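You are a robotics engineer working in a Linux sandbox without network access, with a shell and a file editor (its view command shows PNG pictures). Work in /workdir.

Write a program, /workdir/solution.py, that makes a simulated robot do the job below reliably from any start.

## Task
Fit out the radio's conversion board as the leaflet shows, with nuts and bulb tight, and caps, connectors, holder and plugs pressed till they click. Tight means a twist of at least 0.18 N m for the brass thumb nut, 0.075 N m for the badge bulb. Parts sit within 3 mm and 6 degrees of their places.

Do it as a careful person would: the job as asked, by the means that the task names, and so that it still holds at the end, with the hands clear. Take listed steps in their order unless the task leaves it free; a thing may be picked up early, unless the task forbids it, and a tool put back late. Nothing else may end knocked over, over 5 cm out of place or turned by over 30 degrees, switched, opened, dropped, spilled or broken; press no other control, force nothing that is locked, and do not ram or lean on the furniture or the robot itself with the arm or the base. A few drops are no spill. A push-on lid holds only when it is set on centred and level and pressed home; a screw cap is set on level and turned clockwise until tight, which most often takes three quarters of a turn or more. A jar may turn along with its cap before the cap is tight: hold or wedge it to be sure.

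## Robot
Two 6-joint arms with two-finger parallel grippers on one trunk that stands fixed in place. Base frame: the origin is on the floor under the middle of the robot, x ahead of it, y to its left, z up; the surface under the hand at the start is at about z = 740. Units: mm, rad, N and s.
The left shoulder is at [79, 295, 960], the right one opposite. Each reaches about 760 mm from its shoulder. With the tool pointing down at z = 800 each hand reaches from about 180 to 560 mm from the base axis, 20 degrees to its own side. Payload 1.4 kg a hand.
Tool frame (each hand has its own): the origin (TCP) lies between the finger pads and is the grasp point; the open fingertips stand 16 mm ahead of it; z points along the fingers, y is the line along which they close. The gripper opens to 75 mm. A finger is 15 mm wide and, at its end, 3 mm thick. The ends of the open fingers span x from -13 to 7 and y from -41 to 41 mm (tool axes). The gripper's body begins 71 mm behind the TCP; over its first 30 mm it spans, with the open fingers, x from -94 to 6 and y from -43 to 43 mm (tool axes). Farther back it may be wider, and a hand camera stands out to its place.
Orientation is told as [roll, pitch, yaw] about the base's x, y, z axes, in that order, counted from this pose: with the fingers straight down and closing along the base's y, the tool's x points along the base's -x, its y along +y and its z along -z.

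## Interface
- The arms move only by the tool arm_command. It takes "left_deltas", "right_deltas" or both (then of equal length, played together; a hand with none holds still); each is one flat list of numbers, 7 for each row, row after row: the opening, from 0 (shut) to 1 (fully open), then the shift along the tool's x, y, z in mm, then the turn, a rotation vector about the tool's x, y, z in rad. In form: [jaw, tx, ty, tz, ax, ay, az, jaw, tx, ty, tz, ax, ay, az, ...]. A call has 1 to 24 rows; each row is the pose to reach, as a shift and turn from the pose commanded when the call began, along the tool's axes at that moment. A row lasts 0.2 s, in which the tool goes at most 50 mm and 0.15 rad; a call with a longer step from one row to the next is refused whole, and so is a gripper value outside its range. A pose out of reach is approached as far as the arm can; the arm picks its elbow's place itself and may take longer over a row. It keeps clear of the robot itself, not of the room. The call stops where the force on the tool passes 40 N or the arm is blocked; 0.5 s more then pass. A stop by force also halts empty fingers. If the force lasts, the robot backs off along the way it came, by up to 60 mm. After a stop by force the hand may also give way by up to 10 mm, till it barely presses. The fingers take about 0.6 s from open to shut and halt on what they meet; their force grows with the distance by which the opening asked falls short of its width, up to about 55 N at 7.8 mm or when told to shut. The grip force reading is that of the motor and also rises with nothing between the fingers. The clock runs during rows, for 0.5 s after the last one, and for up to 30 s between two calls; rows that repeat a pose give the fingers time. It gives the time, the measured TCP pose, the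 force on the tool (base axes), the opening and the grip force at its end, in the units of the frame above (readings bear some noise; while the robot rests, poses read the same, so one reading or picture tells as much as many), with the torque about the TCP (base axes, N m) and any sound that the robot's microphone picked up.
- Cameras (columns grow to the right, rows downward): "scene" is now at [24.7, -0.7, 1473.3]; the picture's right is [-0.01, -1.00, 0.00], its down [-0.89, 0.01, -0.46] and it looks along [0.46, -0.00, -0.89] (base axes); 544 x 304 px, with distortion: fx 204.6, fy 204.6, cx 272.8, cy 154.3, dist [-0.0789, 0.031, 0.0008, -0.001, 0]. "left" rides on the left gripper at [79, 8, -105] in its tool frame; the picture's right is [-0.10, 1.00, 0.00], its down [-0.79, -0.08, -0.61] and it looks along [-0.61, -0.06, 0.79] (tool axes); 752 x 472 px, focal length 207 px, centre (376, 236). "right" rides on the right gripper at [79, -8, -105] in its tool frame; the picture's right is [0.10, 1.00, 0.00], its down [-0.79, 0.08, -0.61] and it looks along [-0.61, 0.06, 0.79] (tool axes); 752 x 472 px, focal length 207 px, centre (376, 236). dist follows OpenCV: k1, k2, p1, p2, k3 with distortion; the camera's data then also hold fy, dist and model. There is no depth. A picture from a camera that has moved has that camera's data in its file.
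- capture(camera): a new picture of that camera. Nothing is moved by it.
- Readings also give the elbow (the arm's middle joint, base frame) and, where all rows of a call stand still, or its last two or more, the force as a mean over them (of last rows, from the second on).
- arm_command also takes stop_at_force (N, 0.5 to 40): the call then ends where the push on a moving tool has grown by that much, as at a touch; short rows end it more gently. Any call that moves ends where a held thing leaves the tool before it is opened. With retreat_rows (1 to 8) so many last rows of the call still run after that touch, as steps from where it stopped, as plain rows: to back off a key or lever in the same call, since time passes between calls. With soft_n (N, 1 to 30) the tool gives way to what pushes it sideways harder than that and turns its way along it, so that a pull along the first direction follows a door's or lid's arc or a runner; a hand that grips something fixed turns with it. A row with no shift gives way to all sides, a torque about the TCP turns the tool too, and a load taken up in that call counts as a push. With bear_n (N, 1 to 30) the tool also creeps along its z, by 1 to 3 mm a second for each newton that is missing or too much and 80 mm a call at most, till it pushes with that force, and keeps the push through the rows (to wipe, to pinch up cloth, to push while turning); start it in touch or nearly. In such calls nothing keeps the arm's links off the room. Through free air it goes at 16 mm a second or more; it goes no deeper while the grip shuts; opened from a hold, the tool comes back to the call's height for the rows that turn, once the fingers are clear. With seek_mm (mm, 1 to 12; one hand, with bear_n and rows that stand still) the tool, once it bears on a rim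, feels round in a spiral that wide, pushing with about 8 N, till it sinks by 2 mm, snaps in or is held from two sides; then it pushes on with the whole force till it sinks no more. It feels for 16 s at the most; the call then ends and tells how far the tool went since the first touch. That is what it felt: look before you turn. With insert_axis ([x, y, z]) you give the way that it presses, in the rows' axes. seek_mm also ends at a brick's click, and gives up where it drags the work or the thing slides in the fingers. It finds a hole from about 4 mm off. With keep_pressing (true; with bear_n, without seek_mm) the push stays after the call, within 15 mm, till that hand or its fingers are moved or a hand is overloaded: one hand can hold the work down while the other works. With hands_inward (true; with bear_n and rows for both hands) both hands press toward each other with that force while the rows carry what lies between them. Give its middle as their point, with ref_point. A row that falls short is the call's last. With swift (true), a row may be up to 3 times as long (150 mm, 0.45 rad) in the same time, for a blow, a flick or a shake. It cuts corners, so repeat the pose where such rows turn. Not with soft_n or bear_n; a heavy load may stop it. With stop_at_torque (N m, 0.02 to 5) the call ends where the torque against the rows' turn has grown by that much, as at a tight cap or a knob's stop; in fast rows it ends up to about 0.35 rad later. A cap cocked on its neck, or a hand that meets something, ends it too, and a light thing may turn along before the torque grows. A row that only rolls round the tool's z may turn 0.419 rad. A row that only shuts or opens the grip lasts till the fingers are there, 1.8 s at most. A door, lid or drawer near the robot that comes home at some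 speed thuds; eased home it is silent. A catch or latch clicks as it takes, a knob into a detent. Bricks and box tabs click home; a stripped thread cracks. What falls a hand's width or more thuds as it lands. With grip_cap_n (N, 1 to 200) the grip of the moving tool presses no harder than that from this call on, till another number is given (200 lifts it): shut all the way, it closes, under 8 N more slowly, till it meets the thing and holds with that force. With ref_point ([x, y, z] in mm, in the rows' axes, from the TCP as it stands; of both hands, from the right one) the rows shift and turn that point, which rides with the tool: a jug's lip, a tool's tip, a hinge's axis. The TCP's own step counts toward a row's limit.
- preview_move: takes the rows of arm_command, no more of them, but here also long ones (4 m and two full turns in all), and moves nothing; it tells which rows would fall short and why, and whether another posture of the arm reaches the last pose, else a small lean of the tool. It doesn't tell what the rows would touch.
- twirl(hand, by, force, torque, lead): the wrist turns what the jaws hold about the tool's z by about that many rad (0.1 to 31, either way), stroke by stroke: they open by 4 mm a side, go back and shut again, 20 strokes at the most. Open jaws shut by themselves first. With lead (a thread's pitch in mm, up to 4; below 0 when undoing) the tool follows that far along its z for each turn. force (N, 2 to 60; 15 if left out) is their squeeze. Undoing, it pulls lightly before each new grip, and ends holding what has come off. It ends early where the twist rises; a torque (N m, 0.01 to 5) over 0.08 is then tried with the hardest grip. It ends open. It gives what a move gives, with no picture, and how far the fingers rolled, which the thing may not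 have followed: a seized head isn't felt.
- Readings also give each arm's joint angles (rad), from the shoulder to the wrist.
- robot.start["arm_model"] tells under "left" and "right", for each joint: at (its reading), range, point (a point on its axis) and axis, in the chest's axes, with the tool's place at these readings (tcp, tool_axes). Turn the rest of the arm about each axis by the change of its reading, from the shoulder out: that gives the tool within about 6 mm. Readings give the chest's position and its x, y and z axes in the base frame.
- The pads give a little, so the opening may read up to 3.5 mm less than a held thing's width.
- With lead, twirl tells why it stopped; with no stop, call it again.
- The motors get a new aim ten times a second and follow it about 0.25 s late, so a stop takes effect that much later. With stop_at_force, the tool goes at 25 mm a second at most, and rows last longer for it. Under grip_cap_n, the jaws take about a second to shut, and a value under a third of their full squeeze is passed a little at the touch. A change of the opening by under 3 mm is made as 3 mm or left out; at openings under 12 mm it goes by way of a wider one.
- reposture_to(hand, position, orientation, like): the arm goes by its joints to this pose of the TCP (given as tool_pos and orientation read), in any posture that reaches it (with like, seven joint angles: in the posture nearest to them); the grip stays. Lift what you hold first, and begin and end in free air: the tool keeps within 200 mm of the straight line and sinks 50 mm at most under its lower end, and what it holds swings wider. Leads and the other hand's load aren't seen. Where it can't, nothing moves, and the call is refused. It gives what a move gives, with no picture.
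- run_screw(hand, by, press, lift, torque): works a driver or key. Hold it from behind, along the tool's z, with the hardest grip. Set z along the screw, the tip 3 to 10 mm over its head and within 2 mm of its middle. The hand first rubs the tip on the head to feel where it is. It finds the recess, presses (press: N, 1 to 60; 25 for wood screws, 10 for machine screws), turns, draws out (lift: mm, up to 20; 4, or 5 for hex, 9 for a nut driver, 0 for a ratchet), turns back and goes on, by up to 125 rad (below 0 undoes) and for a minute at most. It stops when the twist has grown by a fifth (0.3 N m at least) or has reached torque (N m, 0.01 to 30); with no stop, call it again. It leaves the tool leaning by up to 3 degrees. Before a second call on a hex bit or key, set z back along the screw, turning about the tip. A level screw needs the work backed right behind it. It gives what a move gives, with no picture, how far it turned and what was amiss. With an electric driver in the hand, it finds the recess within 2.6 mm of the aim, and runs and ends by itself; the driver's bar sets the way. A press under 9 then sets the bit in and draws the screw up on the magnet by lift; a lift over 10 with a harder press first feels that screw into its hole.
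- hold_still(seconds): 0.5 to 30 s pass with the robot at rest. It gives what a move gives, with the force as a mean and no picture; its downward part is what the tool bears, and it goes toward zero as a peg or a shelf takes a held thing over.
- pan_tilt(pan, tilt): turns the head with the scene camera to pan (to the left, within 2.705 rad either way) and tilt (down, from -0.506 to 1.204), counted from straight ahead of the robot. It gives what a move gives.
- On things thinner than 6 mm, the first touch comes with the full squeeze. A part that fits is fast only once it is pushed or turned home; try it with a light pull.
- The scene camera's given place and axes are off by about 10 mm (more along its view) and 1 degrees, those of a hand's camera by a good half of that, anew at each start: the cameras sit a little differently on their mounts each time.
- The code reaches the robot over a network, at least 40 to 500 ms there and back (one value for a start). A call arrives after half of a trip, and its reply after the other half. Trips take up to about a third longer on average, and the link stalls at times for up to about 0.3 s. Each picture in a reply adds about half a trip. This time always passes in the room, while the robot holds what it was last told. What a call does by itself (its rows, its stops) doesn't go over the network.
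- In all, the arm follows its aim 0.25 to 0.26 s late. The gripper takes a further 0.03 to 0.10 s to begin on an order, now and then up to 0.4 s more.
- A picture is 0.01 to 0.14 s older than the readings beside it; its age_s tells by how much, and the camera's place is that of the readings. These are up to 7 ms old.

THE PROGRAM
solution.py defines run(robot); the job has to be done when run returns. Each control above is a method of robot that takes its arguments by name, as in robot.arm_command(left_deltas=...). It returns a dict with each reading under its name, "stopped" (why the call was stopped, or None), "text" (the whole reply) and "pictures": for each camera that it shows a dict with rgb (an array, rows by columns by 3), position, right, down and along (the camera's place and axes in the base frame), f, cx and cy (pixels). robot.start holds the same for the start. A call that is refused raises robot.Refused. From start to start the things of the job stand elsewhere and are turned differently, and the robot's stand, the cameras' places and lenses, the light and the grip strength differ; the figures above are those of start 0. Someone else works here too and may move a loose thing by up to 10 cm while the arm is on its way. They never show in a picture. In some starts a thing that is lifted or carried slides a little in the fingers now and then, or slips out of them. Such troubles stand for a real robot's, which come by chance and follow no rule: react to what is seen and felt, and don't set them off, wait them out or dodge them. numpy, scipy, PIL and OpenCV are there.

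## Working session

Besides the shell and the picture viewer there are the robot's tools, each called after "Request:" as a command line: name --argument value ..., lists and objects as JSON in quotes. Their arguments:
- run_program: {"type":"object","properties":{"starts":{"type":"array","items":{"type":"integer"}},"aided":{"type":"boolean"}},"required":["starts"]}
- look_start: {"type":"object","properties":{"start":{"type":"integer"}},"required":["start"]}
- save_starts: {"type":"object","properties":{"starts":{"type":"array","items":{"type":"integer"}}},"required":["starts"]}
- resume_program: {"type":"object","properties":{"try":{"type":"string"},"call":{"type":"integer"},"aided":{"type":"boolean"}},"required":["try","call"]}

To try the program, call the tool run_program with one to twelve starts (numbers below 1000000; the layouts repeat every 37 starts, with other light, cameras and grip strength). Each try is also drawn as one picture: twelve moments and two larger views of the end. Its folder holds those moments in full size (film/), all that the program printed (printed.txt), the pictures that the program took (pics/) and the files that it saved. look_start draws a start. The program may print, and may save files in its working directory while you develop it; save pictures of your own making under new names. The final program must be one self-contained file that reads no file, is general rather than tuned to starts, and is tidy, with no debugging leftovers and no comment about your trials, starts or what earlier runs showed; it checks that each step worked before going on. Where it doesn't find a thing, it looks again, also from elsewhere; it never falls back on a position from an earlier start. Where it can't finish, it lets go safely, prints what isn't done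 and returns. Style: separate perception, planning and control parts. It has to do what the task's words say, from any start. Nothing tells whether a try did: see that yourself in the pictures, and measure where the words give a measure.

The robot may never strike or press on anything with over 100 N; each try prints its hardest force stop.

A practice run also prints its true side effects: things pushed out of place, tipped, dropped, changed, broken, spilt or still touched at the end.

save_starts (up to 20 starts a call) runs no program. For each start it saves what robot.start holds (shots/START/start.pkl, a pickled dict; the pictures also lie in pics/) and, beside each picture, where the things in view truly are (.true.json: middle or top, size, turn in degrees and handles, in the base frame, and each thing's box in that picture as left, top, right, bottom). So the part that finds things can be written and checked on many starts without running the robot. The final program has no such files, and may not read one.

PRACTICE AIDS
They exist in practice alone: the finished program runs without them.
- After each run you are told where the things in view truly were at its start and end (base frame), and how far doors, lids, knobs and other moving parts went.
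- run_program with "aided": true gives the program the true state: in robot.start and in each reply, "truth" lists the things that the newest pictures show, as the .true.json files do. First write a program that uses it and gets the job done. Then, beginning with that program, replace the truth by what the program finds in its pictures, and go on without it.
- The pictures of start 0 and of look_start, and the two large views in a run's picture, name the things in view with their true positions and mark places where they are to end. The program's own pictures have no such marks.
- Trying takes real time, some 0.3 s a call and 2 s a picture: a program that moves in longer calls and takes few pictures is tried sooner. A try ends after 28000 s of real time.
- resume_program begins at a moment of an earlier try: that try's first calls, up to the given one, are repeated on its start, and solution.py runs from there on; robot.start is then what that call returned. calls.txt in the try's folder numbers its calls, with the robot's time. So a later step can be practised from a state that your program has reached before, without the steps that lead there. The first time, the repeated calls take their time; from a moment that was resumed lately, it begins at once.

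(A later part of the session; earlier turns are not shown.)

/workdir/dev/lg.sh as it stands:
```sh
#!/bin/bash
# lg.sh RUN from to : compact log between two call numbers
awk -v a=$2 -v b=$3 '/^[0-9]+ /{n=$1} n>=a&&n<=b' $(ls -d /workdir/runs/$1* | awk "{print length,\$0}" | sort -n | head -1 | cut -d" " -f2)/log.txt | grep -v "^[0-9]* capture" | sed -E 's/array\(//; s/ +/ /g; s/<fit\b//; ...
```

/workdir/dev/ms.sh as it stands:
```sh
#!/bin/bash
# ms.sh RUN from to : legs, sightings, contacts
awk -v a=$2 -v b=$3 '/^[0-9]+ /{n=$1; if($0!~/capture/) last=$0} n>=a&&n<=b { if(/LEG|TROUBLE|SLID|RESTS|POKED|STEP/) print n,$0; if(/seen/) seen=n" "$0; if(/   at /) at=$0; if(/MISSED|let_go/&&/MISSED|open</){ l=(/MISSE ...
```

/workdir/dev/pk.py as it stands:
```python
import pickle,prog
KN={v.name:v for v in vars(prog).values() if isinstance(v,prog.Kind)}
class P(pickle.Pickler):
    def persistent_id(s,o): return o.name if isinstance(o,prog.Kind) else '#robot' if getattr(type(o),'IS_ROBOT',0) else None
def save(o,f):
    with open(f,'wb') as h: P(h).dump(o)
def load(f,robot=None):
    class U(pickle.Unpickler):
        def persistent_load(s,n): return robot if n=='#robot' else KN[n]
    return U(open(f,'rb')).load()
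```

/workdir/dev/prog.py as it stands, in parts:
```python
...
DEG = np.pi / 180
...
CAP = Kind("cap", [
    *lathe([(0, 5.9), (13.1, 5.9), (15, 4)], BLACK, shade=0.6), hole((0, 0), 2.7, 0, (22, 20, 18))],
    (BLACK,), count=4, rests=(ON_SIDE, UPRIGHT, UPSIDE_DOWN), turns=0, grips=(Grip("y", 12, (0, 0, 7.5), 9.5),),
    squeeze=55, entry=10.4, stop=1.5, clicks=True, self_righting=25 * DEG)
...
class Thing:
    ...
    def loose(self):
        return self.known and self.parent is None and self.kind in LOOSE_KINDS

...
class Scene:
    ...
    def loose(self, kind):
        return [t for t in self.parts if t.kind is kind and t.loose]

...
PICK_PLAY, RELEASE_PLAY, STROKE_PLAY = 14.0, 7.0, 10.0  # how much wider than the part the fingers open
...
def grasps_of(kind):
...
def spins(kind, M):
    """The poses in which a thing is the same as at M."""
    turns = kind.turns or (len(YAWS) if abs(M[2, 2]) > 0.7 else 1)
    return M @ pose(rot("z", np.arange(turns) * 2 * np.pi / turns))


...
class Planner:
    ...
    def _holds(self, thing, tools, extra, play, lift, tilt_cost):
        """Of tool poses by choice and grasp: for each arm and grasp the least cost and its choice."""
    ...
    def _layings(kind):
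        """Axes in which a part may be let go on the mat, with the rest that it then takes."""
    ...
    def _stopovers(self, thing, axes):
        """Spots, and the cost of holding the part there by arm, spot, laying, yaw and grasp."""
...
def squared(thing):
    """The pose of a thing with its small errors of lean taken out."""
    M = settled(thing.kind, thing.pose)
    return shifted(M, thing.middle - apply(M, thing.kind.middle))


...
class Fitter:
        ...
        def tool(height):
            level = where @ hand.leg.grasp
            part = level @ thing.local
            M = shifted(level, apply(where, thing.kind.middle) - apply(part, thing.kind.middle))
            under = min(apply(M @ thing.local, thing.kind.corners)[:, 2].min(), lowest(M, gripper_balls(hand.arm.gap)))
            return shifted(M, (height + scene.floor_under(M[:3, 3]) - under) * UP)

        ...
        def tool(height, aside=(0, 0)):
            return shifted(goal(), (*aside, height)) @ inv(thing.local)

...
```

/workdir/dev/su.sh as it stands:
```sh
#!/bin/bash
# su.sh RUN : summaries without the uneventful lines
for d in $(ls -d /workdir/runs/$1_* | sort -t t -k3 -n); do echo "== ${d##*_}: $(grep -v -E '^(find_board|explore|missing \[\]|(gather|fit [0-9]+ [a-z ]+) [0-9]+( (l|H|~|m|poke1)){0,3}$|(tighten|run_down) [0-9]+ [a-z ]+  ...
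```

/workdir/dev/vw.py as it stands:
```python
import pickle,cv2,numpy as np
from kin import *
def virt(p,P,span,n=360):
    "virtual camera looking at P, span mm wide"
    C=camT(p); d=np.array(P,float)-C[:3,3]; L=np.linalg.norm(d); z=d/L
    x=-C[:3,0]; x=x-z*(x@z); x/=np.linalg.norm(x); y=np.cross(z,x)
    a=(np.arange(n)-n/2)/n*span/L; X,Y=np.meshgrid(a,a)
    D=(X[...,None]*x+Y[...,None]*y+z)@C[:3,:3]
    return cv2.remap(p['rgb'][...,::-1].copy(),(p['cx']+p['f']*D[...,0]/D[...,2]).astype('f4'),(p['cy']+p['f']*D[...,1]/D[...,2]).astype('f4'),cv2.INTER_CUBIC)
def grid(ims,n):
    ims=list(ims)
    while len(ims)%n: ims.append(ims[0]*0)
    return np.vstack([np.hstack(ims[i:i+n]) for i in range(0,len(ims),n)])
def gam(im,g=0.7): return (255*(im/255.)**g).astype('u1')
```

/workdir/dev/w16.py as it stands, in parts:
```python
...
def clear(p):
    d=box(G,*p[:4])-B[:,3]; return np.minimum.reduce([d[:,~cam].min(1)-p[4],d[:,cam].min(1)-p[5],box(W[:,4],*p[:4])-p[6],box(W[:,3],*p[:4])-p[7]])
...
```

```bash
cd /workdir && cat dev/harness.py && dev/su.sh 033 260
```

```text
"""dev wrapper: logging, checkpoints"""
import sys,os,time,pickle,inspect
sys.path.insert(0,'/workdir/dev')
import prog,pk
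from prog import *
np.set_printoptions(precision=2,suppress=True,linewidth=200)
LOG=open('log.txt','w',buffering=1)
def log(*a): print(*a,file=LOG)
class Rob:
    IS_ROBOT=1
    def __init__(s,robot,n=0): s.r=robot; s.n=n; s.start=robot.start; s.Refused=robot.Refused; s.last=robot.start; s.recs=[]
    def __getattr__(s,name):
        def f(**kw):
            who=[fr.function for fr in inspect.stack(0)[1:11] if fr.function not in('_send','w','run','f','follow','trace','attempt','_listen','act')]
            try: r=getattr(s.r,name)(**kw)
            except s.Refused as e: s.n+=1; log(s.n,name,'REFUSED',e); raise
            s.n+=1; s.last=r; h='left' if 'left_deltas' in kw or kw.get('hand')=='left' else 'right'
            if name in('arm_command','twirl'):
                extra=[l for l in r['text'].split('\n') if not l.startswith(('left_','right_','chest','head','clock','left joints','right joints'))]
                log(s.n,f"{r['clock']:.0f}s",h[0],'<'.join(who[:3]),len(kw.get(h+'_deltas',[]))//7,np.array(r[h+'_tool_pos']),'F',np.array(r.get(h+'_mean force',r[h+'_force'])),'M',np.array(r[h+'_moment']),'gap',r[h+'_finger_gap'],r[h+'_grip_force'],*extra)
            else: log(s.n,name,kw,'<'.join(who[1:4]))
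            if 'truth' in r: s.truth=r['truth']
            return r
        return f
def wrap(cls,name,after):
    g=getattr(cls,name)
    def w(*a,**k):
        r=g(*a,**k); after(r,*a,**k); return r
    setattr(cls,name,w)
D=np.array([1,1,1,1/DEG,1/DEG,1/DEG])
_ms=Scene.measure
def measure(sc,v,t,*a,**k):
    f,ad=_ms(sc,v,t,*a,**k); fs=[fr.function for fr in inspect.stack(0)[1:4]]
    if not f or 'survey' in fs[:2] or '_settle' in fs or fs[1]=='track_around': return f,ad
    log('      fit',t.kind.name,f.count,f'{f.share:.2f} {f.surprise:.0f}',(f.move*D).round(1))
    def adopt():
        if fs[0]=='track_held' and a and a[0][2]: log('      SLID'); STAT.append('~')
        return ad()
    return f,adopt
Scene.measure=measure
def _look(v,h):
    v.n=h.robot.n; h.robot.view=v
    os.makedirs('st',exist_ok=True)
    pickle.dump(dict(cam=v.camera,arm=h.arm.name,tool=h.arm.pose,gap=h.arm.gap,things=[(t.kind.name,t.pose,isinstance(t.parent,Arm)) for t in h.scene.things],f=v.f,c=v.centre),open(f'st/{v.n}.pkl','wb'))
    cv2.imwrite(f'st/{v.n}.jpg',(np.exp(v.log)-20).clip(0,255).astype('u1')[...,::-1],[cv2.IMWRITE_JPEG_QUALITY,97,cv2.IMWRITE_JPEG_SAMPLING_FACTOR,cv2.IMWRITE_JPEG_SAMPLING_FACTOR_444])
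wrap(Hand,'look',_look)
def desc(T): return f'yaw {np.arctan2(-T[0,1],T[1,1])/DEG:.0f} tilt {tilt_of(T)/DEG:.0f}'
def _leg(l,j,f,t,*a,**k):
    if l.width is None: STAT.append('H'); return log('  LEG',t.kind.name,t.middle.round(),l.arm.name,desc(l.start@l.grasp),'askew',l.gap,'lean %.2f'%(l.start@l.grasp)[2,1],'axis',l.grasp[:3,1].round(2))
    log('  LEG',t.kind.name,t.middle.round(),l.arm.name,desc(l.start@l.grasp),'->',desc(l.end@l.grasp),'final lean %.2f'%l.lean[2,1] if l.lean is not None else l.end[:3,3].round(),'width',l.width)
wrap(Job,'plan',_leg)
wrap(Planner,'lead_in',lambda r,*a: r and (log('   LEAD IN'),STAT.append('^')))
def ck(job,rob): pk.save(job,f'ck{rob.n}.pkl'); log('CHECKPOINT',rob.n)
def resume(robot,path):
    rob=Rob(robot,int(path.split('ck')[-1].split('.')[0])); return pk.load('/workdir/runs/'+path,rob),rob


CUR=[None]
def where(place,th): return untwist(inv(aligned(th.kind,place.pose,th.pose))@th.pose)*D
def _wh(r,h,*a,**k):
    p=CUR[0]
    if p is not None and h.held is not None and h.held.kind is p.kind and norm(h.held.pose[:3,3]-p.pose[:3,3])<45: log('      at',where(p,h.held).round(1))
wrap(Hand,'_send',_wh)
wrap(Fitter,'_sight',lambda r,f,h,p: log('      seen',where(p,h.held).round(1),'slid',(untwist(h.held.local@h.leg.grasp,h.held.local[:3,3])*D)[[0,2,4]].round(1),'sd',np.sqrt(np.linalg.eigvalsh(h.held.doubt(p.host,h.held.pose[:3,3])[:2,:2])).round(1),tru(f.robot,f.scene,h.held)))
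KEY={'spacer':'spacer','amplifier':'amplifier','cap':'cap','terminal block':'terminal','power supply':'supply','clamp bar':'bar','thumb nut':'nut','plug':'plug','lever connector':'lever','lamp holder':'holder','bulb':'bulb'}
def tru(rob,sc,th):
    T=getattr(rob,'__dict__').get('truth')
    if not T: return ''
    T=T if isinstance(T,list) else T.get('things',[])
    for b in T:
        if b['name']=='conversion board': rob.tb=b
    b=rob.__dict__.get('tb'); c=[t for t in T if KEY[th.kind.name] in t['name']]
    if not b or not c: return 'truth -'
    B=pose(rot('z',b['yaw']*DEG),(*b['centre'][:2],740)); mine=inv(sc.board.pose)@th.pose; W=B@mine; m=apply(W,th.kind.middle)
    t=min(c,key=lambda t:norm(t['centre']-m)); dy=(t['yaw']-np.arctan2(W[1,0],W[0,0])/DEG+90)%180-90
    return f"TRUE-err {((t['centre']-m)@B[:3,:3]).round(1)} tilt {t['tilt']} ({np.arccos(min(W[2,2],1))/DEG:.0f})"+(f' dyaw {dy:.0f}' if th.kind.turns else '')
wrap(RimSearch,'missed',lambda r,s,at: (log('   MISSED',at,'next',s.aim),STAT.append('m')))
wrap(Job,'confirm',lambda r,j,p: log('   RESTS',where(p,p.part),tru(j.fitter.robot,j.scene,p.part)))
wrap(Planner,'stroke',lambda r,*a: log('  STROKE',r[0].name,len(r[1]),desc(a[2]@r[1][0])))
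wrap(Fitter,'screw',lambda r,f,p,n: (log('   SCREWED',r,round(p.turns,2)),STAT.append(f'{p.turns:.2f}')))
wrap(Fitter,'press_home',lambda r,f,p,*a: (log('   POKED',r),STAT.append(f'poke{r:d}')))
wrap(Fitter,'lay',lambda *a: STAT.append('l'))
wrap(Fitter,'search',lambda *a: STAT.append('s'))
STAT=[]; SUM=open('sum.txt','w',buffering=1)
_att=Job.attempt
def attempt(job,action,*args):
    rob=job.fitter.robot; p=args[0] if args else None; CUR[0]=p; name=action.__name__+(f' {job.places.index(p)} {p.kind.name}' if p else ''); n0=rob.n; STAT.clear()
    log('STEP',name)
    def act(*a):
        try: return action(*a)
        except Trouble as t: log('   TROUBLE',t); STAT.append(f'[{rob.n}: {str(t)[:70]}]'); raise
    try: return _att(job,act,*args)
    finally:
        print(name,n0,*STAT,file=SUM); ck(job,rob)
Job.attempt=attempt
def start(): return int(os.getcwd().split('start')[-1])
def do(job,which,first=True):
    try:
        if first: job.attempt(job.fitter.find_board); job.attempt(job.fitter.explore); print('missing',[k.name for k in job.scene.missing()],file=SUM)
        if first=='g':
            with suppress(Trouble): job.attempt(job.gather)
        dep={4:[0,1,2,3],5:[4],6:[4],7:[4],8:[4],9:[4],10:[4],12:[11],13:[12],14:[12],15:[4,11],19:[18]}; bad=set()
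        for action,*p in job.steps():
            if not p: continue
            p=p[0]; i=job.places.index(p)
            if action==job.clear_cord:
                if 11 in which and 11 not in bad and not job.places[12].part:
                    with suppress(Trouble): job.attempt(action,p)
                continue
            if i in bad or bad&set(dep.get(i,[])): bad.add(i); continue
            if i in which and not (p.done and not p.kind.thread):
                try: job.attempt(action,p)
                except Trouble as t: print('FAILED',i,t); print('FAILED',i,file=SUM); bad.add(i)
    except Trouble as t: print('stopped',t)
    for h in job.fitter.hands.values(): job.fitter.park(h)
    print('cpu',round(time.process_time()),'calls',job.fitter.robot.n,'left',[i for i,p in enumerate(job.places) if not p.done and i in which],file=SUM)
== start0: missing ['thumb nut'];4 amplifier 150 [158: : the held thing left the t] s m m m m m m;5 cap 233 [245: is not held right] l;8 cap 382 s [388: is not where it was] s l [418: is not where it was] H l H l H l H l H l H l [541: cannot be turned the right way] H l H l H l H l H l H l [658: cannot be turned the right way] H l H l H l H l H l H l [774: cannot be turned the right way] H l ;FAILED 8;11 power supply 1162 ^;clear_cord 15 plug 1183 s;19 bulb 1583 l ~ [1630: is not in its place] s [1639: is not where it was] l m;cpu 265 calls 1743 left [8];
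== start1: missing ['thumb nut'];7 cap 249 [253: is not where it was] H l l l;9 terminal block 392 l l [431: is not where it was] H l l;10 terminal block 512 s [522: is not where it was] s;11 power supply 555 l ^;clear_cord 15 plug 596 s;19 bulb 1111 s l ~;cpu 123 calls 1209 left [];
== start3: missing ['lever connector'];4 amplifier 170 m m m m m;6 cap 249 l [276: the fingers do not get down round the cap] l;7 cap 321 l [349: the fingers do not get down round the cap] l m m m m m m m;8 cap 436 [446: the fingers do not get down round the cap] l;clear_cord 15 plug 638 s H [649: is not held right] l s;15 plug 944 [953: the fingers do not get down round the plug];cpu 132 calls 1169 left [];
== start5: 1 spacer 51 [54: is not where it was] m;3 spacer 109 s;6 cap 209 l m m m m m m m m [288: does not go in] l H l l l m;8 cap 443 m m m m m m m m [497: does not go in] l m m m m m m m m [560: does not go in] l m m m m m m m [635: is not in its place] s l m m m m m m m m [717: does not go in] l m m m m m m m m [782: does not go in] l m m m m m m m m [846: does not go in] l m m m;FAILED 8;11 power supply 1111 H l s m m ~;clear_cord 15 plug 1166 s H [1170: is not where it was] s H [1176: is not where it was] [1208: no plug is to be found] s;15 plug 1534 [1536: is not where it was] s H [1543: is not where it was] s H [1551: is not where it was] s [1560: is out of reach] [1595: no plug is to be found] [1628: no plug is to be found] s [1651: is out of reach] [1686: no plug is to be found];FAILED 15;17 lever connector 1713 poke0 [1778: : the force on the tool pas] poke0 poke0 [1816: does not click] poke1;18 lamp holder 1857 H [1866: : the held thing left the t] s H l ~;19 bulb 1910 l [1928: is not where it was] s;cpu 276 calls 1994 left [8, 15];
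== start8: 6 cap 204 l [227: is not where it was] l;11 power supply 437 H l ^;clear_cord 15 plug 475 s;13 thumb nut 507 m m ~ m;16 lever connector 876 [881: : the force on the tool pas] [892: the fingers do not get down round the lever connector];tighten 19 bulb 1036 [1046: is not between the fingers] [1058: is not between the fingers] [1068: is not between the fingers] [1078: is not between the fingers] [1087: is not between the fingers] [1097: is not between the fingers] [1102: the board is not where;FAILED 19;cpu 101 calls 1118 left [19];
== start10: missing ['amplifier', 'thumb nut'];3 spacer 117 m m [158: is not in its place] s;4 amplifier 183 s H l;6 cap 281 H l l [328: is not where it was] l;8 cap 420 s;11 power supply 543 ^;clear_cord 15 plug 565 s;cpu 110 calls 1047 left [];
== start11: 8 cap 327 [335: is out of reach] [343: is out of reach] [351: is out of reach] [359: is out of reach] [367: is out of reach] [375: is out of reach] [383: is out of reach] [391: is out of reach];FAILED 8;10 terminal block 442 [445: is not where it was] s l l;11 power supply 507 H l s;clear_cord 15 plug 544 s;15 plug 834 l s l l;16 lever connector 913 H l H [932: is not where it was];cpu 128 calls 1117 left [8];
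== start12: missing ['amplifier', 'thumb nut'];4 amplifier 118 s m m m m m m m;9 terminal block 392 H [398: no free path] H l [438: : the held thing left the t] l l [477: is not where it was] s;10 terminal block 512 s;11 power supply 543 s;clear_cord 15 plug 570 s;13 thumb nut 601 [603: is out of reach] [607: is out of reach] m m;14 thumb nut 700 [702: is out of reach] [706: is out of reach] [710: is out of reach] [714: is out of reach] [718: is out of reach] [722: is out of reach] [726: is out of reach] [730: is out of reach];FAILED 14;15 plug 781 [790: the fingers do not get down round the plug] l s l s l;16 lever connector 876 m ~ m m m m m m m [1074: does not go in] l;cpu 180 calls 1276 left [14];
== start13: 0 spacer 31 ~ [61: is not in its place] ~;3 spacer 138 s ~;11 power supply 506 ^ ~;clear_cord 15 plug 528 s;13 thumb nut 553 [555: is not where it was] ~;14 thumb nut 654 s [675: : the held thing left the to] [680: is not where it was] [710: no thumb nut is to be found] [741: no thumb nut is to be found] [771: no thumb nut is to be found] [802: no thumb nut is to be found] [832: no thumb nut is to be found] [86;FAILED 14;16 lever connector 942 m poke0 poke0 [1033: does not click] m ~ poke0 poke0 [1125: is not in its place] m m m m m m m m [1235: does not go in] l m m m m m m m m [1356: does not go in] l l ~ m m m ~ m ~ m m m m [1494: does not go in] l m m m m m m m m [1621: do;FAILED 16;cpu 210 calls 2024 left [14, 16];
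== start17: missing ['stand', 'spacer'];0 spacer 35 [39: is not where it was];2 spacer 84 [87: is not where it was];3 spacer 112 s;4 amplifier 149 [152: is not where it was] s l [179: is not where it was] s [193: is not where it was] s [208: : the held thing left the t] s l [232: is not where it was] [244: the board is not where it was] ~ l ~ m;5 cap 281 [283: is not where it was] [288: is not where it was] [299: is not where it was];6 cap 330 l [354: is not where it was] [362: is not where it was] l l;7 cap 433 [437: is not where it was] m m m m m m m m [508: does not go in] l [530: : the held thing left the t] [535: is not where it was] H l l [585: is not where it was] [591: is not where it was] s [602: is not where it was];8 cap 632 s l;9 terminal block 695 l [725: is not where it was] [734: is not where it was] l [759: is not where it was];11 power supply 818 l ^;clear_cord 15 plug 857 s;14 thumb nut 992 [995: is not where it was] ~;15 plug 1196 l l [1253: : the arm was blocked; the c] l;16 lever connector 1290 [1299: the fingers do not get down round the lever connector];18 lamp holder 1351 [1354: is not where it was] l [1405: is not in its place] s [1432: is not where it was] [1436: is not where it was] s [1462: is not where it was] [1497: no lamp holder is to be found] [1532: no lamp holder is to be found] [1573: no lamp hol;FAILED 18;cpu 336 calls 1576 left [18, 19];
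```

```bash
cd /workdir && dev/ms.sh 033_start0 382 660 170; cat dev/sw.py; cat dev/m1.py; cat dev/q4.py
```

```text
382 RESTS [-0.21 1.38 -0.96 0.04 -0.04 -0. ] TRUE-err [1. -1.3 0.9] tilt 0 (0)
382 STEP fit 8 cap
388 TROUBLE the cap is not where it was
394 LEG cap [397. -130. 746.] left yaw -3 tilt 40 -> yaw 105 tilt -35 [314. 457. 742.] width 12
IN | F [-1.3 -2. 1.4] M [-0.02 0.04 -0.01] gap 10.4 55.0
416 LEG cap [314. 459. 746.] left yaw -52 tilt -25 -> yaw 90 tilt 50 [320. 448. 742.] width 12
418 TROUBLE the cap is not where it was
424 LEG cap [316. 458. 748.] left yaw 125 tilt -0 askew 38.25 lean -0.00 axis [-0.82 0.57 0. ]
IN | F [2.8 1.8 5.1] M [-0.02 -0.02 0.03] gap 10.9 55.0
446 LEG cap [319. 451. 748.] left yaw 55 tilt 0 askew 38.25 lean 0.00 axis [0.17 0.99 -0. ]
IN | F [-3.3 -1.5 3.4] M [0.02 -0.02 0.02] gap 10.9 55.0
465 LEG cap [320. 450. 748.] left yaw 75 tilt -10 askew 38.25 lean 0.00 axis [-0.01 1. -0. ]
IN | F [-0.4 -0.8 1.1] M [-0.05 0.02 0.05] gap 10.9 54.7
487 LEG cap [322. 450. 748.] left yaw 60 tilt -0 askew 38.25 lean 0.00 axis [0.5 0.87 -0. ]
IN | F [-2.1 -2.6 3.8] M [0.01 0.07 0.06] gap 10.7 55.0
506 LEG cap [320. 450. 748.] left yaw 100 tilt 10 askew 38.25 lean 0.00 axis [0.64 0.77 -0. ]
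IN | F [-2.3 -2.4 5. ] M [0.04 0.01 0.02] gap 10.9 54.8
525 LEG cap [321. 449. 748.] left yaw 135 tilt -0 askew 38.25 lean 0.00 axis [0.71 0.7 0. ]
IN | F [0.2 -0.2 1.4] M [-0.01 0.02 -0.02] gap 10.7 54.7
541 TROUBLE the cap cannot be turned the right way
547 LEG cap [321. 448. 748.] left yaw 45 tilt -0 askew 38.25 lean -0.00 axis [-1. 0.01 0. ]
IN | F [-0.3 0.3 2.1] M [-0.02 0.08 -0.01] gap 10.4 54.6
566 LEG cap [320. 449. 748.] left yaw 70 tilt 10 askew 38.25 lean 0.00 axis [-0.08 1. -0. ]
IN | F [-3.3 -2.9 2.4] M [0.04 -0.02 0.02] gap 10.7 54.9
585 LEG cap [321. 450. 748.] left yaw 0 tilt -0 askew 38.25 lean -0.00 axis [-0.86 0.51 -0. ]
IN | F [-1.1 -0.7 2.5] M [-0.02 0.03 0.02] gap 10.7 54.9
604 LEG cap [321. 450. 748.] left yaw 10 tilt -0 askew 38.25 lean 0.00 axis [-0.33 0.94 0. ]
IN | F [0.7 -0.7 3.6] M [0.03 0.02 -0.02] gap 10.7 54.5
623 LEG cap [320. 449. 748.] left yaw 20 tilt -0 askew 38.25 lean 0.00 axis [0.1 0.99 0. ]
IN | F [-1.6 -1.2 1.3] M [-0.01 0.04 -0.01] gap 10.7 55.1
642 LEG cap [319. 449. 748.] left yaw 55 tilt 10 askew 38.25 lean 0.00 axis [-0.32 0.95 0. ]
IN | F [-0.5 -0.2 2. ] M [-0.03 0.01 -0.05] gap 10.7 54.8
658 TROUBLE the cap cannot be turned the right way
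"""sw.py RUN:n:span ... : plain + overlay panels"""
from sv import *
ps=[]
for a in sys.argv[1:]:
    r,n,span=a.split(':'); p=panel(r,n,float(span),440); ps.append(p)
cv2.imwrite('/workdir/v/a.png',grid(ps,3))
"""m1.py RUN:n ... : whole pictures, three to a row"""
import cv2,numpy as np,sys,glob,os
ims=[]
for a in sys.argv[1:]:
    r,ns=a.split(':'); d=min(glob.glob(f'/workdir/runs/{r}*'),key=len)
    for n in ns.split(','):
        n=int(n)
        while not os.path.exists(f'{d}/st/{n}.jpg'): n+=1
        im=cv2.imread(f'{d}/st/{n}.jpg')[:400,90:690]; im=cv2.resize((255*(im/255)**.8).astype('u1'),None,fx=0.83,fy=0.83,interpolation=cv2.INTER_AREA); cv2.putText(im,f'{r[-7:]}:{n}',(5,20),0,0.6,(0,255,255),2); ims.append(im)
while len(ims)%3: ims.append(0*im)
cv2.imwrite('/workdir/v/a.png',np.vstack([np.hstack(ims[i:i+3]) for i in range(0,len(ims),3)]))
"""plan views (top-down) of a picture: q4.py RUN:n ..."""
from sv import *
def top(run,n,z=745,x=(230,830),y=(-160,620),c=2.0):
    s,im,v=load(run,n); X,Y=np.meshgrid(np.arange(x[1],x[0],-c),np.arange(y[1],y[0],-c),indexing='ij'); P=np.dstack([X,Y,0*X+z]); uv=v.project(P).astype('f4')
    a=gam(cv2.remap(im,uv[...,0]-.5,uv[...,1]-.5,cv2.INTER_LINEAR),.8); cv2.putText(a,f'{run[-7:]}:{n}',(4,16),0,.5,(255,255,255),1); return a
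if __name__=='__main__': cv2.imwrite('/workdir/v/a.png',grid([top(*a.split(':')) for a in sys.argv[1:]],4))
```

```bash
cd /workdir/dev && python sw.py 033_start0:419:120 033_start0:425:100 033_start0:447:100 033_start0:443:100 033_start0:466:100 033_start0:1157:100 2>&1 | tail -3; cd ..; dev/lg.sh 033_start0 408 450 170
```

```text
    d=min(glob.glob(f'/workdir/runs/{run}*'),key=len); s=pickle.load(open(f'{d}/st/{n}.pkl','rb')); im=cv2.imread(f'{d}/st/{n}.jpg')
                                                                     ~~~~^^^^^^^^^^^^^^^^^^^^^^^^
FileNotFoundError: [Errno 2] No such file or directory: '/workdir/runs/033_start0/st/419.pkl'
408 660s l glide<lay<fetch 3 [315.7 461.8 771.1] F [-0.3 0.2 1.4]  gap 10.4 55.0
409 661s l glide<lay<fetch 3 [315.6 461. 766.5] F [-1.3 -2. 1.4]  gap 10.4 55.0
410 662s l open<let_go<lay 1 [317.5 461.9 766. ] F [-1.7 -2.47 2.08]  gap 18.5 0.0
411 663s l glide<withdraw<let_go 4 [316.6 470. 792.8] F [-0.1 0.6 -2.2]  gap 18.5 0.1
 fit cap 63 0.39 1 [2.4 0.3 3.5 -0.1 -0.1 -0.1]
413 670s l travel<observe<inspect 15 [354. 521. 787.1] F [-2.4 -1.4 1.6]  gap 74.9 0.1
415 673s l travel<observe<inspect 9 [389.6 473.9 785. ] F [-0.6 0.2 2.4]  gap 74.9 0.1
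 LEG cap [314. 459. 746.] left yaw -52 tilt -25 -> yaw 90 tilt 50 [320. 448. 742.] width 12
417 681s l travel<pick<fetch 18 [312.2 450.3 785.7] F [0.1 -1.1 2.3]  gap 26.0 0.0
 fit cap 53 0.52 1 [0.4 -0.2 1.6 0.5 0.4 -0.9]
 fit cap 52 0.49 0 [0.1 -0.6 -0. 0.2 0.2 7.4]
 TROUBLE the cap is not where it was
419 684s l open<recover<do 1 [311.9 450.3 785.7] F [-0.07 0.13 1.38]  gap 33.0 0.1
420 685s l glide<recover<do 3 [311.6 449.1 800.2] F [0.9 0. -1.8]  gap 33.0 0.0
421 688s l travel<observe<inspect 13 [392.2 433.1 785.6] F [-0.5 0. 2.2]  gap 74.6 0.1
 fit board 401 0.70 1 [-0.6 0.7 0.1 0. 0.1 -0.2]
423 691s l travel<observe<inspect 4 [390.7 431. 786.7] F [0.2 -0.1 2.8]  gap 74.6 0.1
 fit board 442 0.70 2 [-0.2 1.9 -0. -0. 0. 0. ]
 LEG cap [316. 458. 748.] left yaw 125 tilt -0 askew 38.25 lean -0.00 axis [-0.82 0.57 0. ]
425 697s l travel<pick<fetch 12 [341.3 423.5 826.2] F [0.5 0.8 -0.2]  gap 38.5 0.1
426 700s l travel<pick<fetch 12 [314.6 452.3 787.1] F [-0.9 0.5 1.7]  gap 38.5 0.2
 fit cap 56 0.93 1 [0.2 0.5 -1.3 -0. -0.2 0. ]
428 702s l glide<pick<fetch 2 [315.9 450.7 772.3] F [-1.8 -0.5 2. ]  gap 38.5 0.0
429 703s l glide<pick<fetch 3 [317. 451.9 759.5] F [-0.4 -0.1 2.1]  gap 38.5 0.1
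 fit cap 62 0.67 0 [-0.2 -0. 0.1 0.3 -0.2 -0.1]
431 705s l settle<pick<fetch 4 [315.6 453.4 756.9] F [1. 1.5 8.4]  gap 38.5 0.0
432 707s l settle<pick<fetch 4 [314.9 452.7 757.2] F [-2.1 -1.8 3. ]  gap 38.5 0.1
433 708s l close<pick<fetch 2 [314.1 452.2 757.2] F [-2.15 -1.97 1.88]  gap 10.9 54.6
434 709s l glide<rise<pick 3 [315. 450.8 778.9] F [0.6 0.9 -2. ]  gap 10.9 55.3
 fit cap 37 0.68 0 [-0.5 0.9 1.3 1.4 1.3 -0.1]
436 713s l travel<lay<fetch 14 [319.1 443.1 778.4] F [-0.8 -1.5 1.3]  gap 10.9 54.9
 fit cap 37 0.77 0 [-0.9 -0.7 1.9 0.2 -0.3 0.1]
438 715s l glide<lay<fetch 3 [317.1 443.8 762.3] F [0.2 -1. 1.5]  gap 10.9 54.9
439 716s l glide<lay<fetch 3 [317.5 442.8 756.7] F [2.8 1.8 5.1]  gap 10.9 55.0
440 717s l open<let_go<lay 1 [315.8 444.4 756.9] F [1.33 2.79 4.16]  gap 19.8 0.1
441 719s l glide<withdraw<let_go 4 [313.8 443. 786.5] F [-1.9 -0.3 -1. ]  gap 19.8 0.0
 fit cap 55 0.88 0 [-0. 0.3 -0.3 -0. 0.2 0. ]
443 722s l travel<observe<inspect 13 [296.2 523.3 786.5] F [0.4 -1. 2.6]  gap 74.9 0.0
445 726s l travel<observe<inspect 12 [374.9 503.9 784.9] F [-0.2 -0.6 2.3]  gap 74.9 0.1
 LEG cap [319. 451. 748.] left yaw 55 tilt 0 askew 38.25 lean 0.00 axis [0.17 0.99 -0. ]
447 733s l travel<pick<fetch 10 [317.3 446.3 786.7] F [-0.3 -0.4 1.7]  gap 38.0 0.1
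 fit cap 55 0.86 1 [1.1 0.3 -1.3 -0. 0.3 -0. ]
449 734s l glide<pick<fetch 2 [317.7 444.3 771.9] F [-2.4 -1.7 1.3]  gap 38.0 0.1
450 736s l glide<pick<fetch 3 [318.5 442.5 757.4] F [0.1 0. 1.9]  gap 38.0 0.0
```

```bash
cd /workdir/dev && python sw.py 033_start0:418:120 033_start0:424:100 033_start0:427:100 033_start0:444:100 033_start0:446:100 033_start0:448:100 2>&1 | tail -3; cat sv.py | head -40
```

```text
"""sv.py RUN n n n ... [span] : crops round the TCP, plain and with the believed edges"""
import sys,pickle,glob
from prog import *
from vw import grid,gam
import pk
def load(run,n):
    d=min(glob.glob(f'/workdir/runs/{run}*'),key=len); s=pickle.load(open(f'{d}/st/{n}.pkl','rb')); im=cv2.imread(f'{d}/st/{n}.jpg')
    v=View.__new__(View); v.camera,v.dist,v.f,v.centre,v.size=s['cam'],None,s['f'],s['c'],np.array(im.shape[1::-1]); v.log=log_colour(im[...,::-1]); return s,im,v
def panel(run,n,span=44,size=330,at=None,dots=True):
    s,im,v=load(run,n); bodies=[(pk.KN[k].solids,M) for k,M,h in s['things']]; g=gripper_bodies(s['tool'],s['gap'])
    c=v.project(apply(s['tool'],(0,0,12)) if at is None else at); z=size/(2*span)
    A=np.array([[-z,0,size/2+z*(c[0]-.5)],[0,-z,size/2+z*(c[1]-.5)]]); a=gam(cv2.warpAffine(im,A,(size,size),flags=cv2.INTER_CUBIC),.7); b=a.copy(); al=bodies+g
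    for i in range(len(al)):
        e=Edges.__new__(Edges); e.view=v; P,_=e._visible_points([al[i]]+al[:i]+al[i+1:])
        if len(P):
            for p in (v.project(P)-.5)@A[:,:2].T+A[:,2]: cv2.circle(b,tuple(np.round(p*16).astype(int).tolist()),18,(0,255,255) if i>=len(bodies) else (0,0,255) if s['things'][i][2] else (0,255,0),-1,cv2.LINE_AA,4)
    cv2.putText(a,str(n),(4,16),0,.55,(255,255,255),1); return np.vstack([a,b]) if dots else a
if __name__=='__main__':
    a=sys.argv[2:]; span=[float(x[1:]) for x in a if x[0]=='s'] or [44]; ns=[x for x in a if x.isdigit()]
    cv2.imwrite('/workdir/v/a.png',grid([panel(sys.argv[1],n,span[0],dots='p' not in a) for n in ns],4))
```

View /workdir/v/a.png

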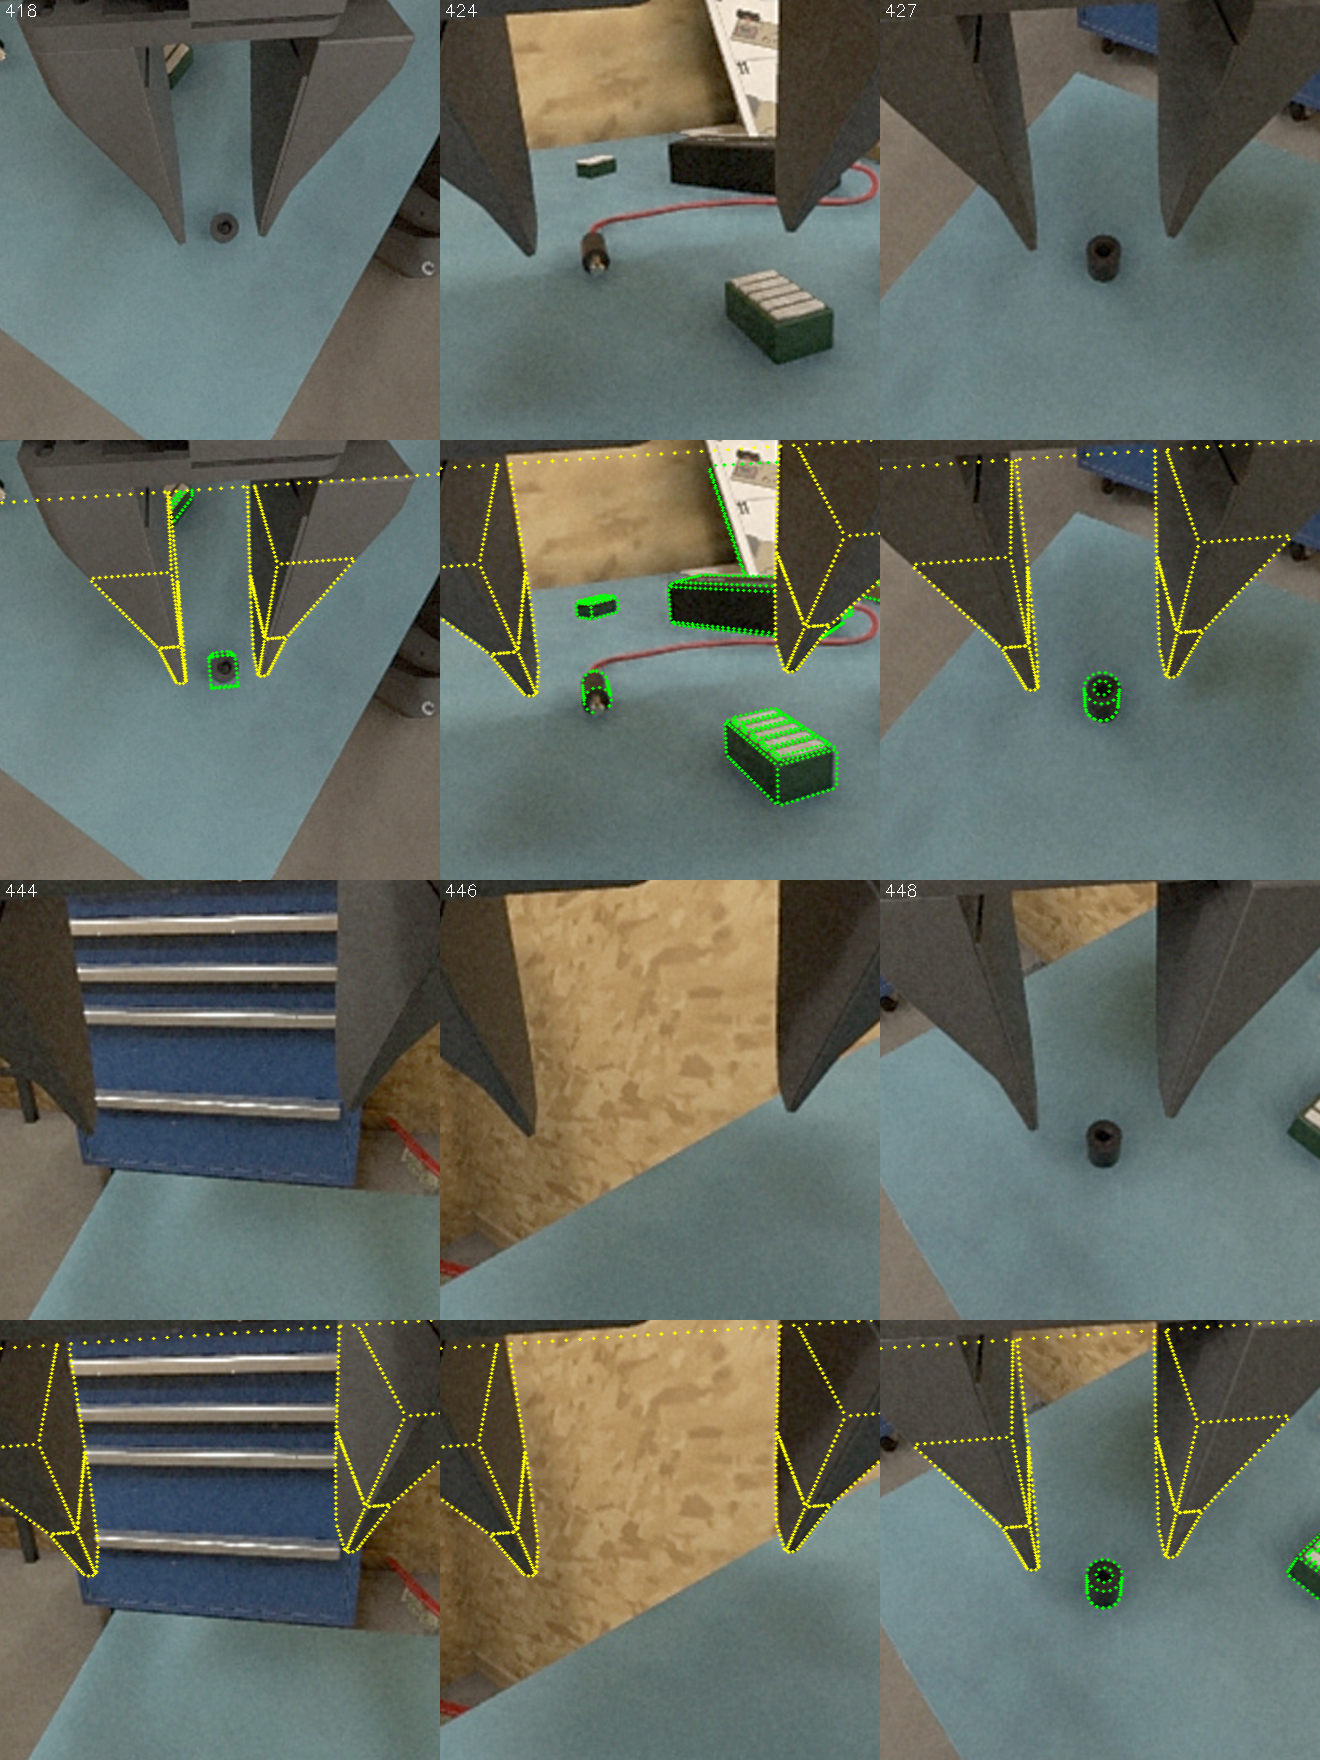

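```bash
cd /workdir/dev && cat pk.py | head -30; ls ../runs/033_start0/ck*; cat > z1.py <<'E'
from prog import *
import pk,sys
np.set_printoptions(precision=2,suppress=True,linewidth=200)
class R: IS_ROBOT=1
job=pk.load('/workdir/runs/033_start0/ck1162.pkl',R())
sc,pl=job.scene,job.planner; pl.setbacks.clear()
t=sc.loose(CAP)[0]; print(t.pose)
kind,grasps=t.kind,grasps_of(t.kind)
starts=spins(kind,squared(t)); print(starts.shape, squared(t))
pick,start=pl._holds(t,starts[:,None]@grasps.tool,0,PICK_PLAY,30,0.1)
ang=np.round(np.arctan2(grasps.tool[:,0,2],grasps.tool[:,2,2])/DEG)
print(len(ang),sorted(set(ang[np.isfinite(pick).any(0)])))
rests,axes,settles,risk=pl._layings(kind); print(rests,axes[:rests])
spots,stop=pl._stopovers(t,axes); print(spots.shape,stop.shape)
for k in range(len(axes)): print(k,sorted(set(ang[np.isfinite(stop[:,:,k]).any((0,1,2))].astype(int).tolist())))
E
python z1.py
```

```text
import pickle,prog
KN={v.name:v for v in vars(prog).values() if isinstance(v,prog.Kind)}
class P(pickle.Pickler):
    def persistent_id(s,o): return o.name if isinstance(o,prog.Kind) else '#robot' if getattr(type(o),'IS_ROBOT',0) else None
def save(o,f):
    with open(f,'wb') as h: P(h).dump(o)
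def load(f,robot=None):
    class U(pickle.Unpickler):
        def persistent_load(s,n): return robot if n=='#robot' else KN[n]
    return U(open(f,'rb')).load()
../runs/033_start0/ck102.pkl
../runs/033_start0/ck1066.pkl
../runs/033_start0/ck1112.pkl
../runs/033_start0/ck1162.pkl
../runs/033_start0/ck1183.pkl
../runs/033_start0/ck1189.pkl
../runs/033_start0/ck1215.pkl
../runs/033_start0/ck1249.pkl
../runs/033_start0/ck126.pkl
../runs/033_start0/ck1309.pkl
../runs/033_start0/ck1330.pkl
../runs/033_start0/ck1418.pkl
../runs/033_start0/ck1454.pkl
../runs/033_start0/ck1469.pkl
../runs/033_start0/ck1495.pkl
../runs/033_start0/ck150.pkl
../runs/033_start0/ck1518.pkl
../runs/033_start0/ck1559.pkl
../runs/033_start0/ck1583.pkl
../runs/033_start0/ck1693.pkl
../runs/033_start0/ck1742.pkl
../runs/033_start0/ck233.pkl
../runs/033_start0/ck290.pkl
../runs/033_start0/ck30.pkl
../runs/033_start0/ck337.pkl
../runs/033_start0/ck382.pkl
../runs/033_start0/ck4.pkl
../runs/033_start0/ck46.pkl
../runs/033_start0/ck76.pkl
[[ -0.87   0.49  -0.   345.67]
 [  0.49   0.87  -0.   284.44]
 [ -0.    -0.    -1.   754.99]
 [  0.     0.     0.     1.  ]]
(24, 4, 4) [[ -0.87   0.49   0.   345.67]
 [  0.49   0.87   0.   284.43]
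 [  0.     0.    -1.   754.99]
 [  0.     0.     0.     1.  ]]
432 [np.float64(-50.0), np.float64(-45.0), np.float64(-40.0), np.float64(-35.0), np.float64(-30.0), np.float64(-25.0), np.float64(-20.0), np.float64(-15.0), np.float64(-10.0), np.float64(-5.0), np.float64(-0.0), np.float64(5.0), np.float64(10.0), np.float64(15.0), np.float64(20.0), np.float64(25.0), np.float64(30.0), np.float64(35.0), np.float64(40.0), np.float64(45.0), np.float64(50.0)]
2 [[[ 0.  0.  1.]
  [ 0.  1.  0.]
  [-1.  0.  0.]]

 [[ 1.  0.  0.]
  [ 0.  1.  0.]
  [ 0.  0.  1.]]]
(100, 2) (2, 100, 12, 24, 432)
0 [50, 55, 60, 65, 70, 75, 80, 85, 90, 95, 100, 105, 110, 115, 120, 125, 130]
1 [-175, -170, -165, -160, -155, -150, -145, -140, -135, -130, 130, 135, 140, 145, 150, 155, 160, 165, 170, 175, 180]
2 [-175, -170, -165, -160, -155, -150, -145, -140, -135, 125, 130, 135, 140, 145, 150, 155, 160, 165, 170, 175, 180]
3 [-175, -170, -165, -160, -155, -150, -145, -140, -135, -130, -125, 135, 140, 145, 150, 155, 160, 165, 170, 175, 180]
4 [-175, -170, -165, -160, -155, -150, -145, -140, 120, 125, 130, 135, 140, 145, 150, 155, 160, 165, 170, 175, 180]
5 [-175, -170, -165, -160, -155, -150, -145, -140, -135, -130, -125, -120, 140, 145, 150, 155, 160, 165, 170, 175, 180]
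6 [-175, -170, -165, -160, -155, -150, -145, 115, 120, 125, 130, 135, 140, 145, 150, 155, 160, 165, 170, 175, 180]
7 [-175, -170, -165, -160, -155, -150, -145, -140, -135, -130, -125, -120, -115, 145, 150, 155, 160, 165, 170, 175, 180]
8 [-175, -170, -165, -160, -155, -150, 110, 115, 120, 125, 130, 135, 140, 145, 150, 155, 160, 165, 170, 175, 180]
9 [-175, -170, -165, -160, -155, -150, -145, -140, -135, -130, -125, -120, -115, -110, 150, 155, 160, 165, 170, 175, 180]
10 [-175, -170, -165, -160, -155, 105, 110, 115, 120, 125, 130, 135, 140, 145, 150, 155, 160, 165, 170, 175, 180]
11 [-175, -170, -165, -160, -155, -150, -145, -140, -135, -130, -125, -120, -115, -110, -105, 155, 160, 165, 170, 175, 180]
```

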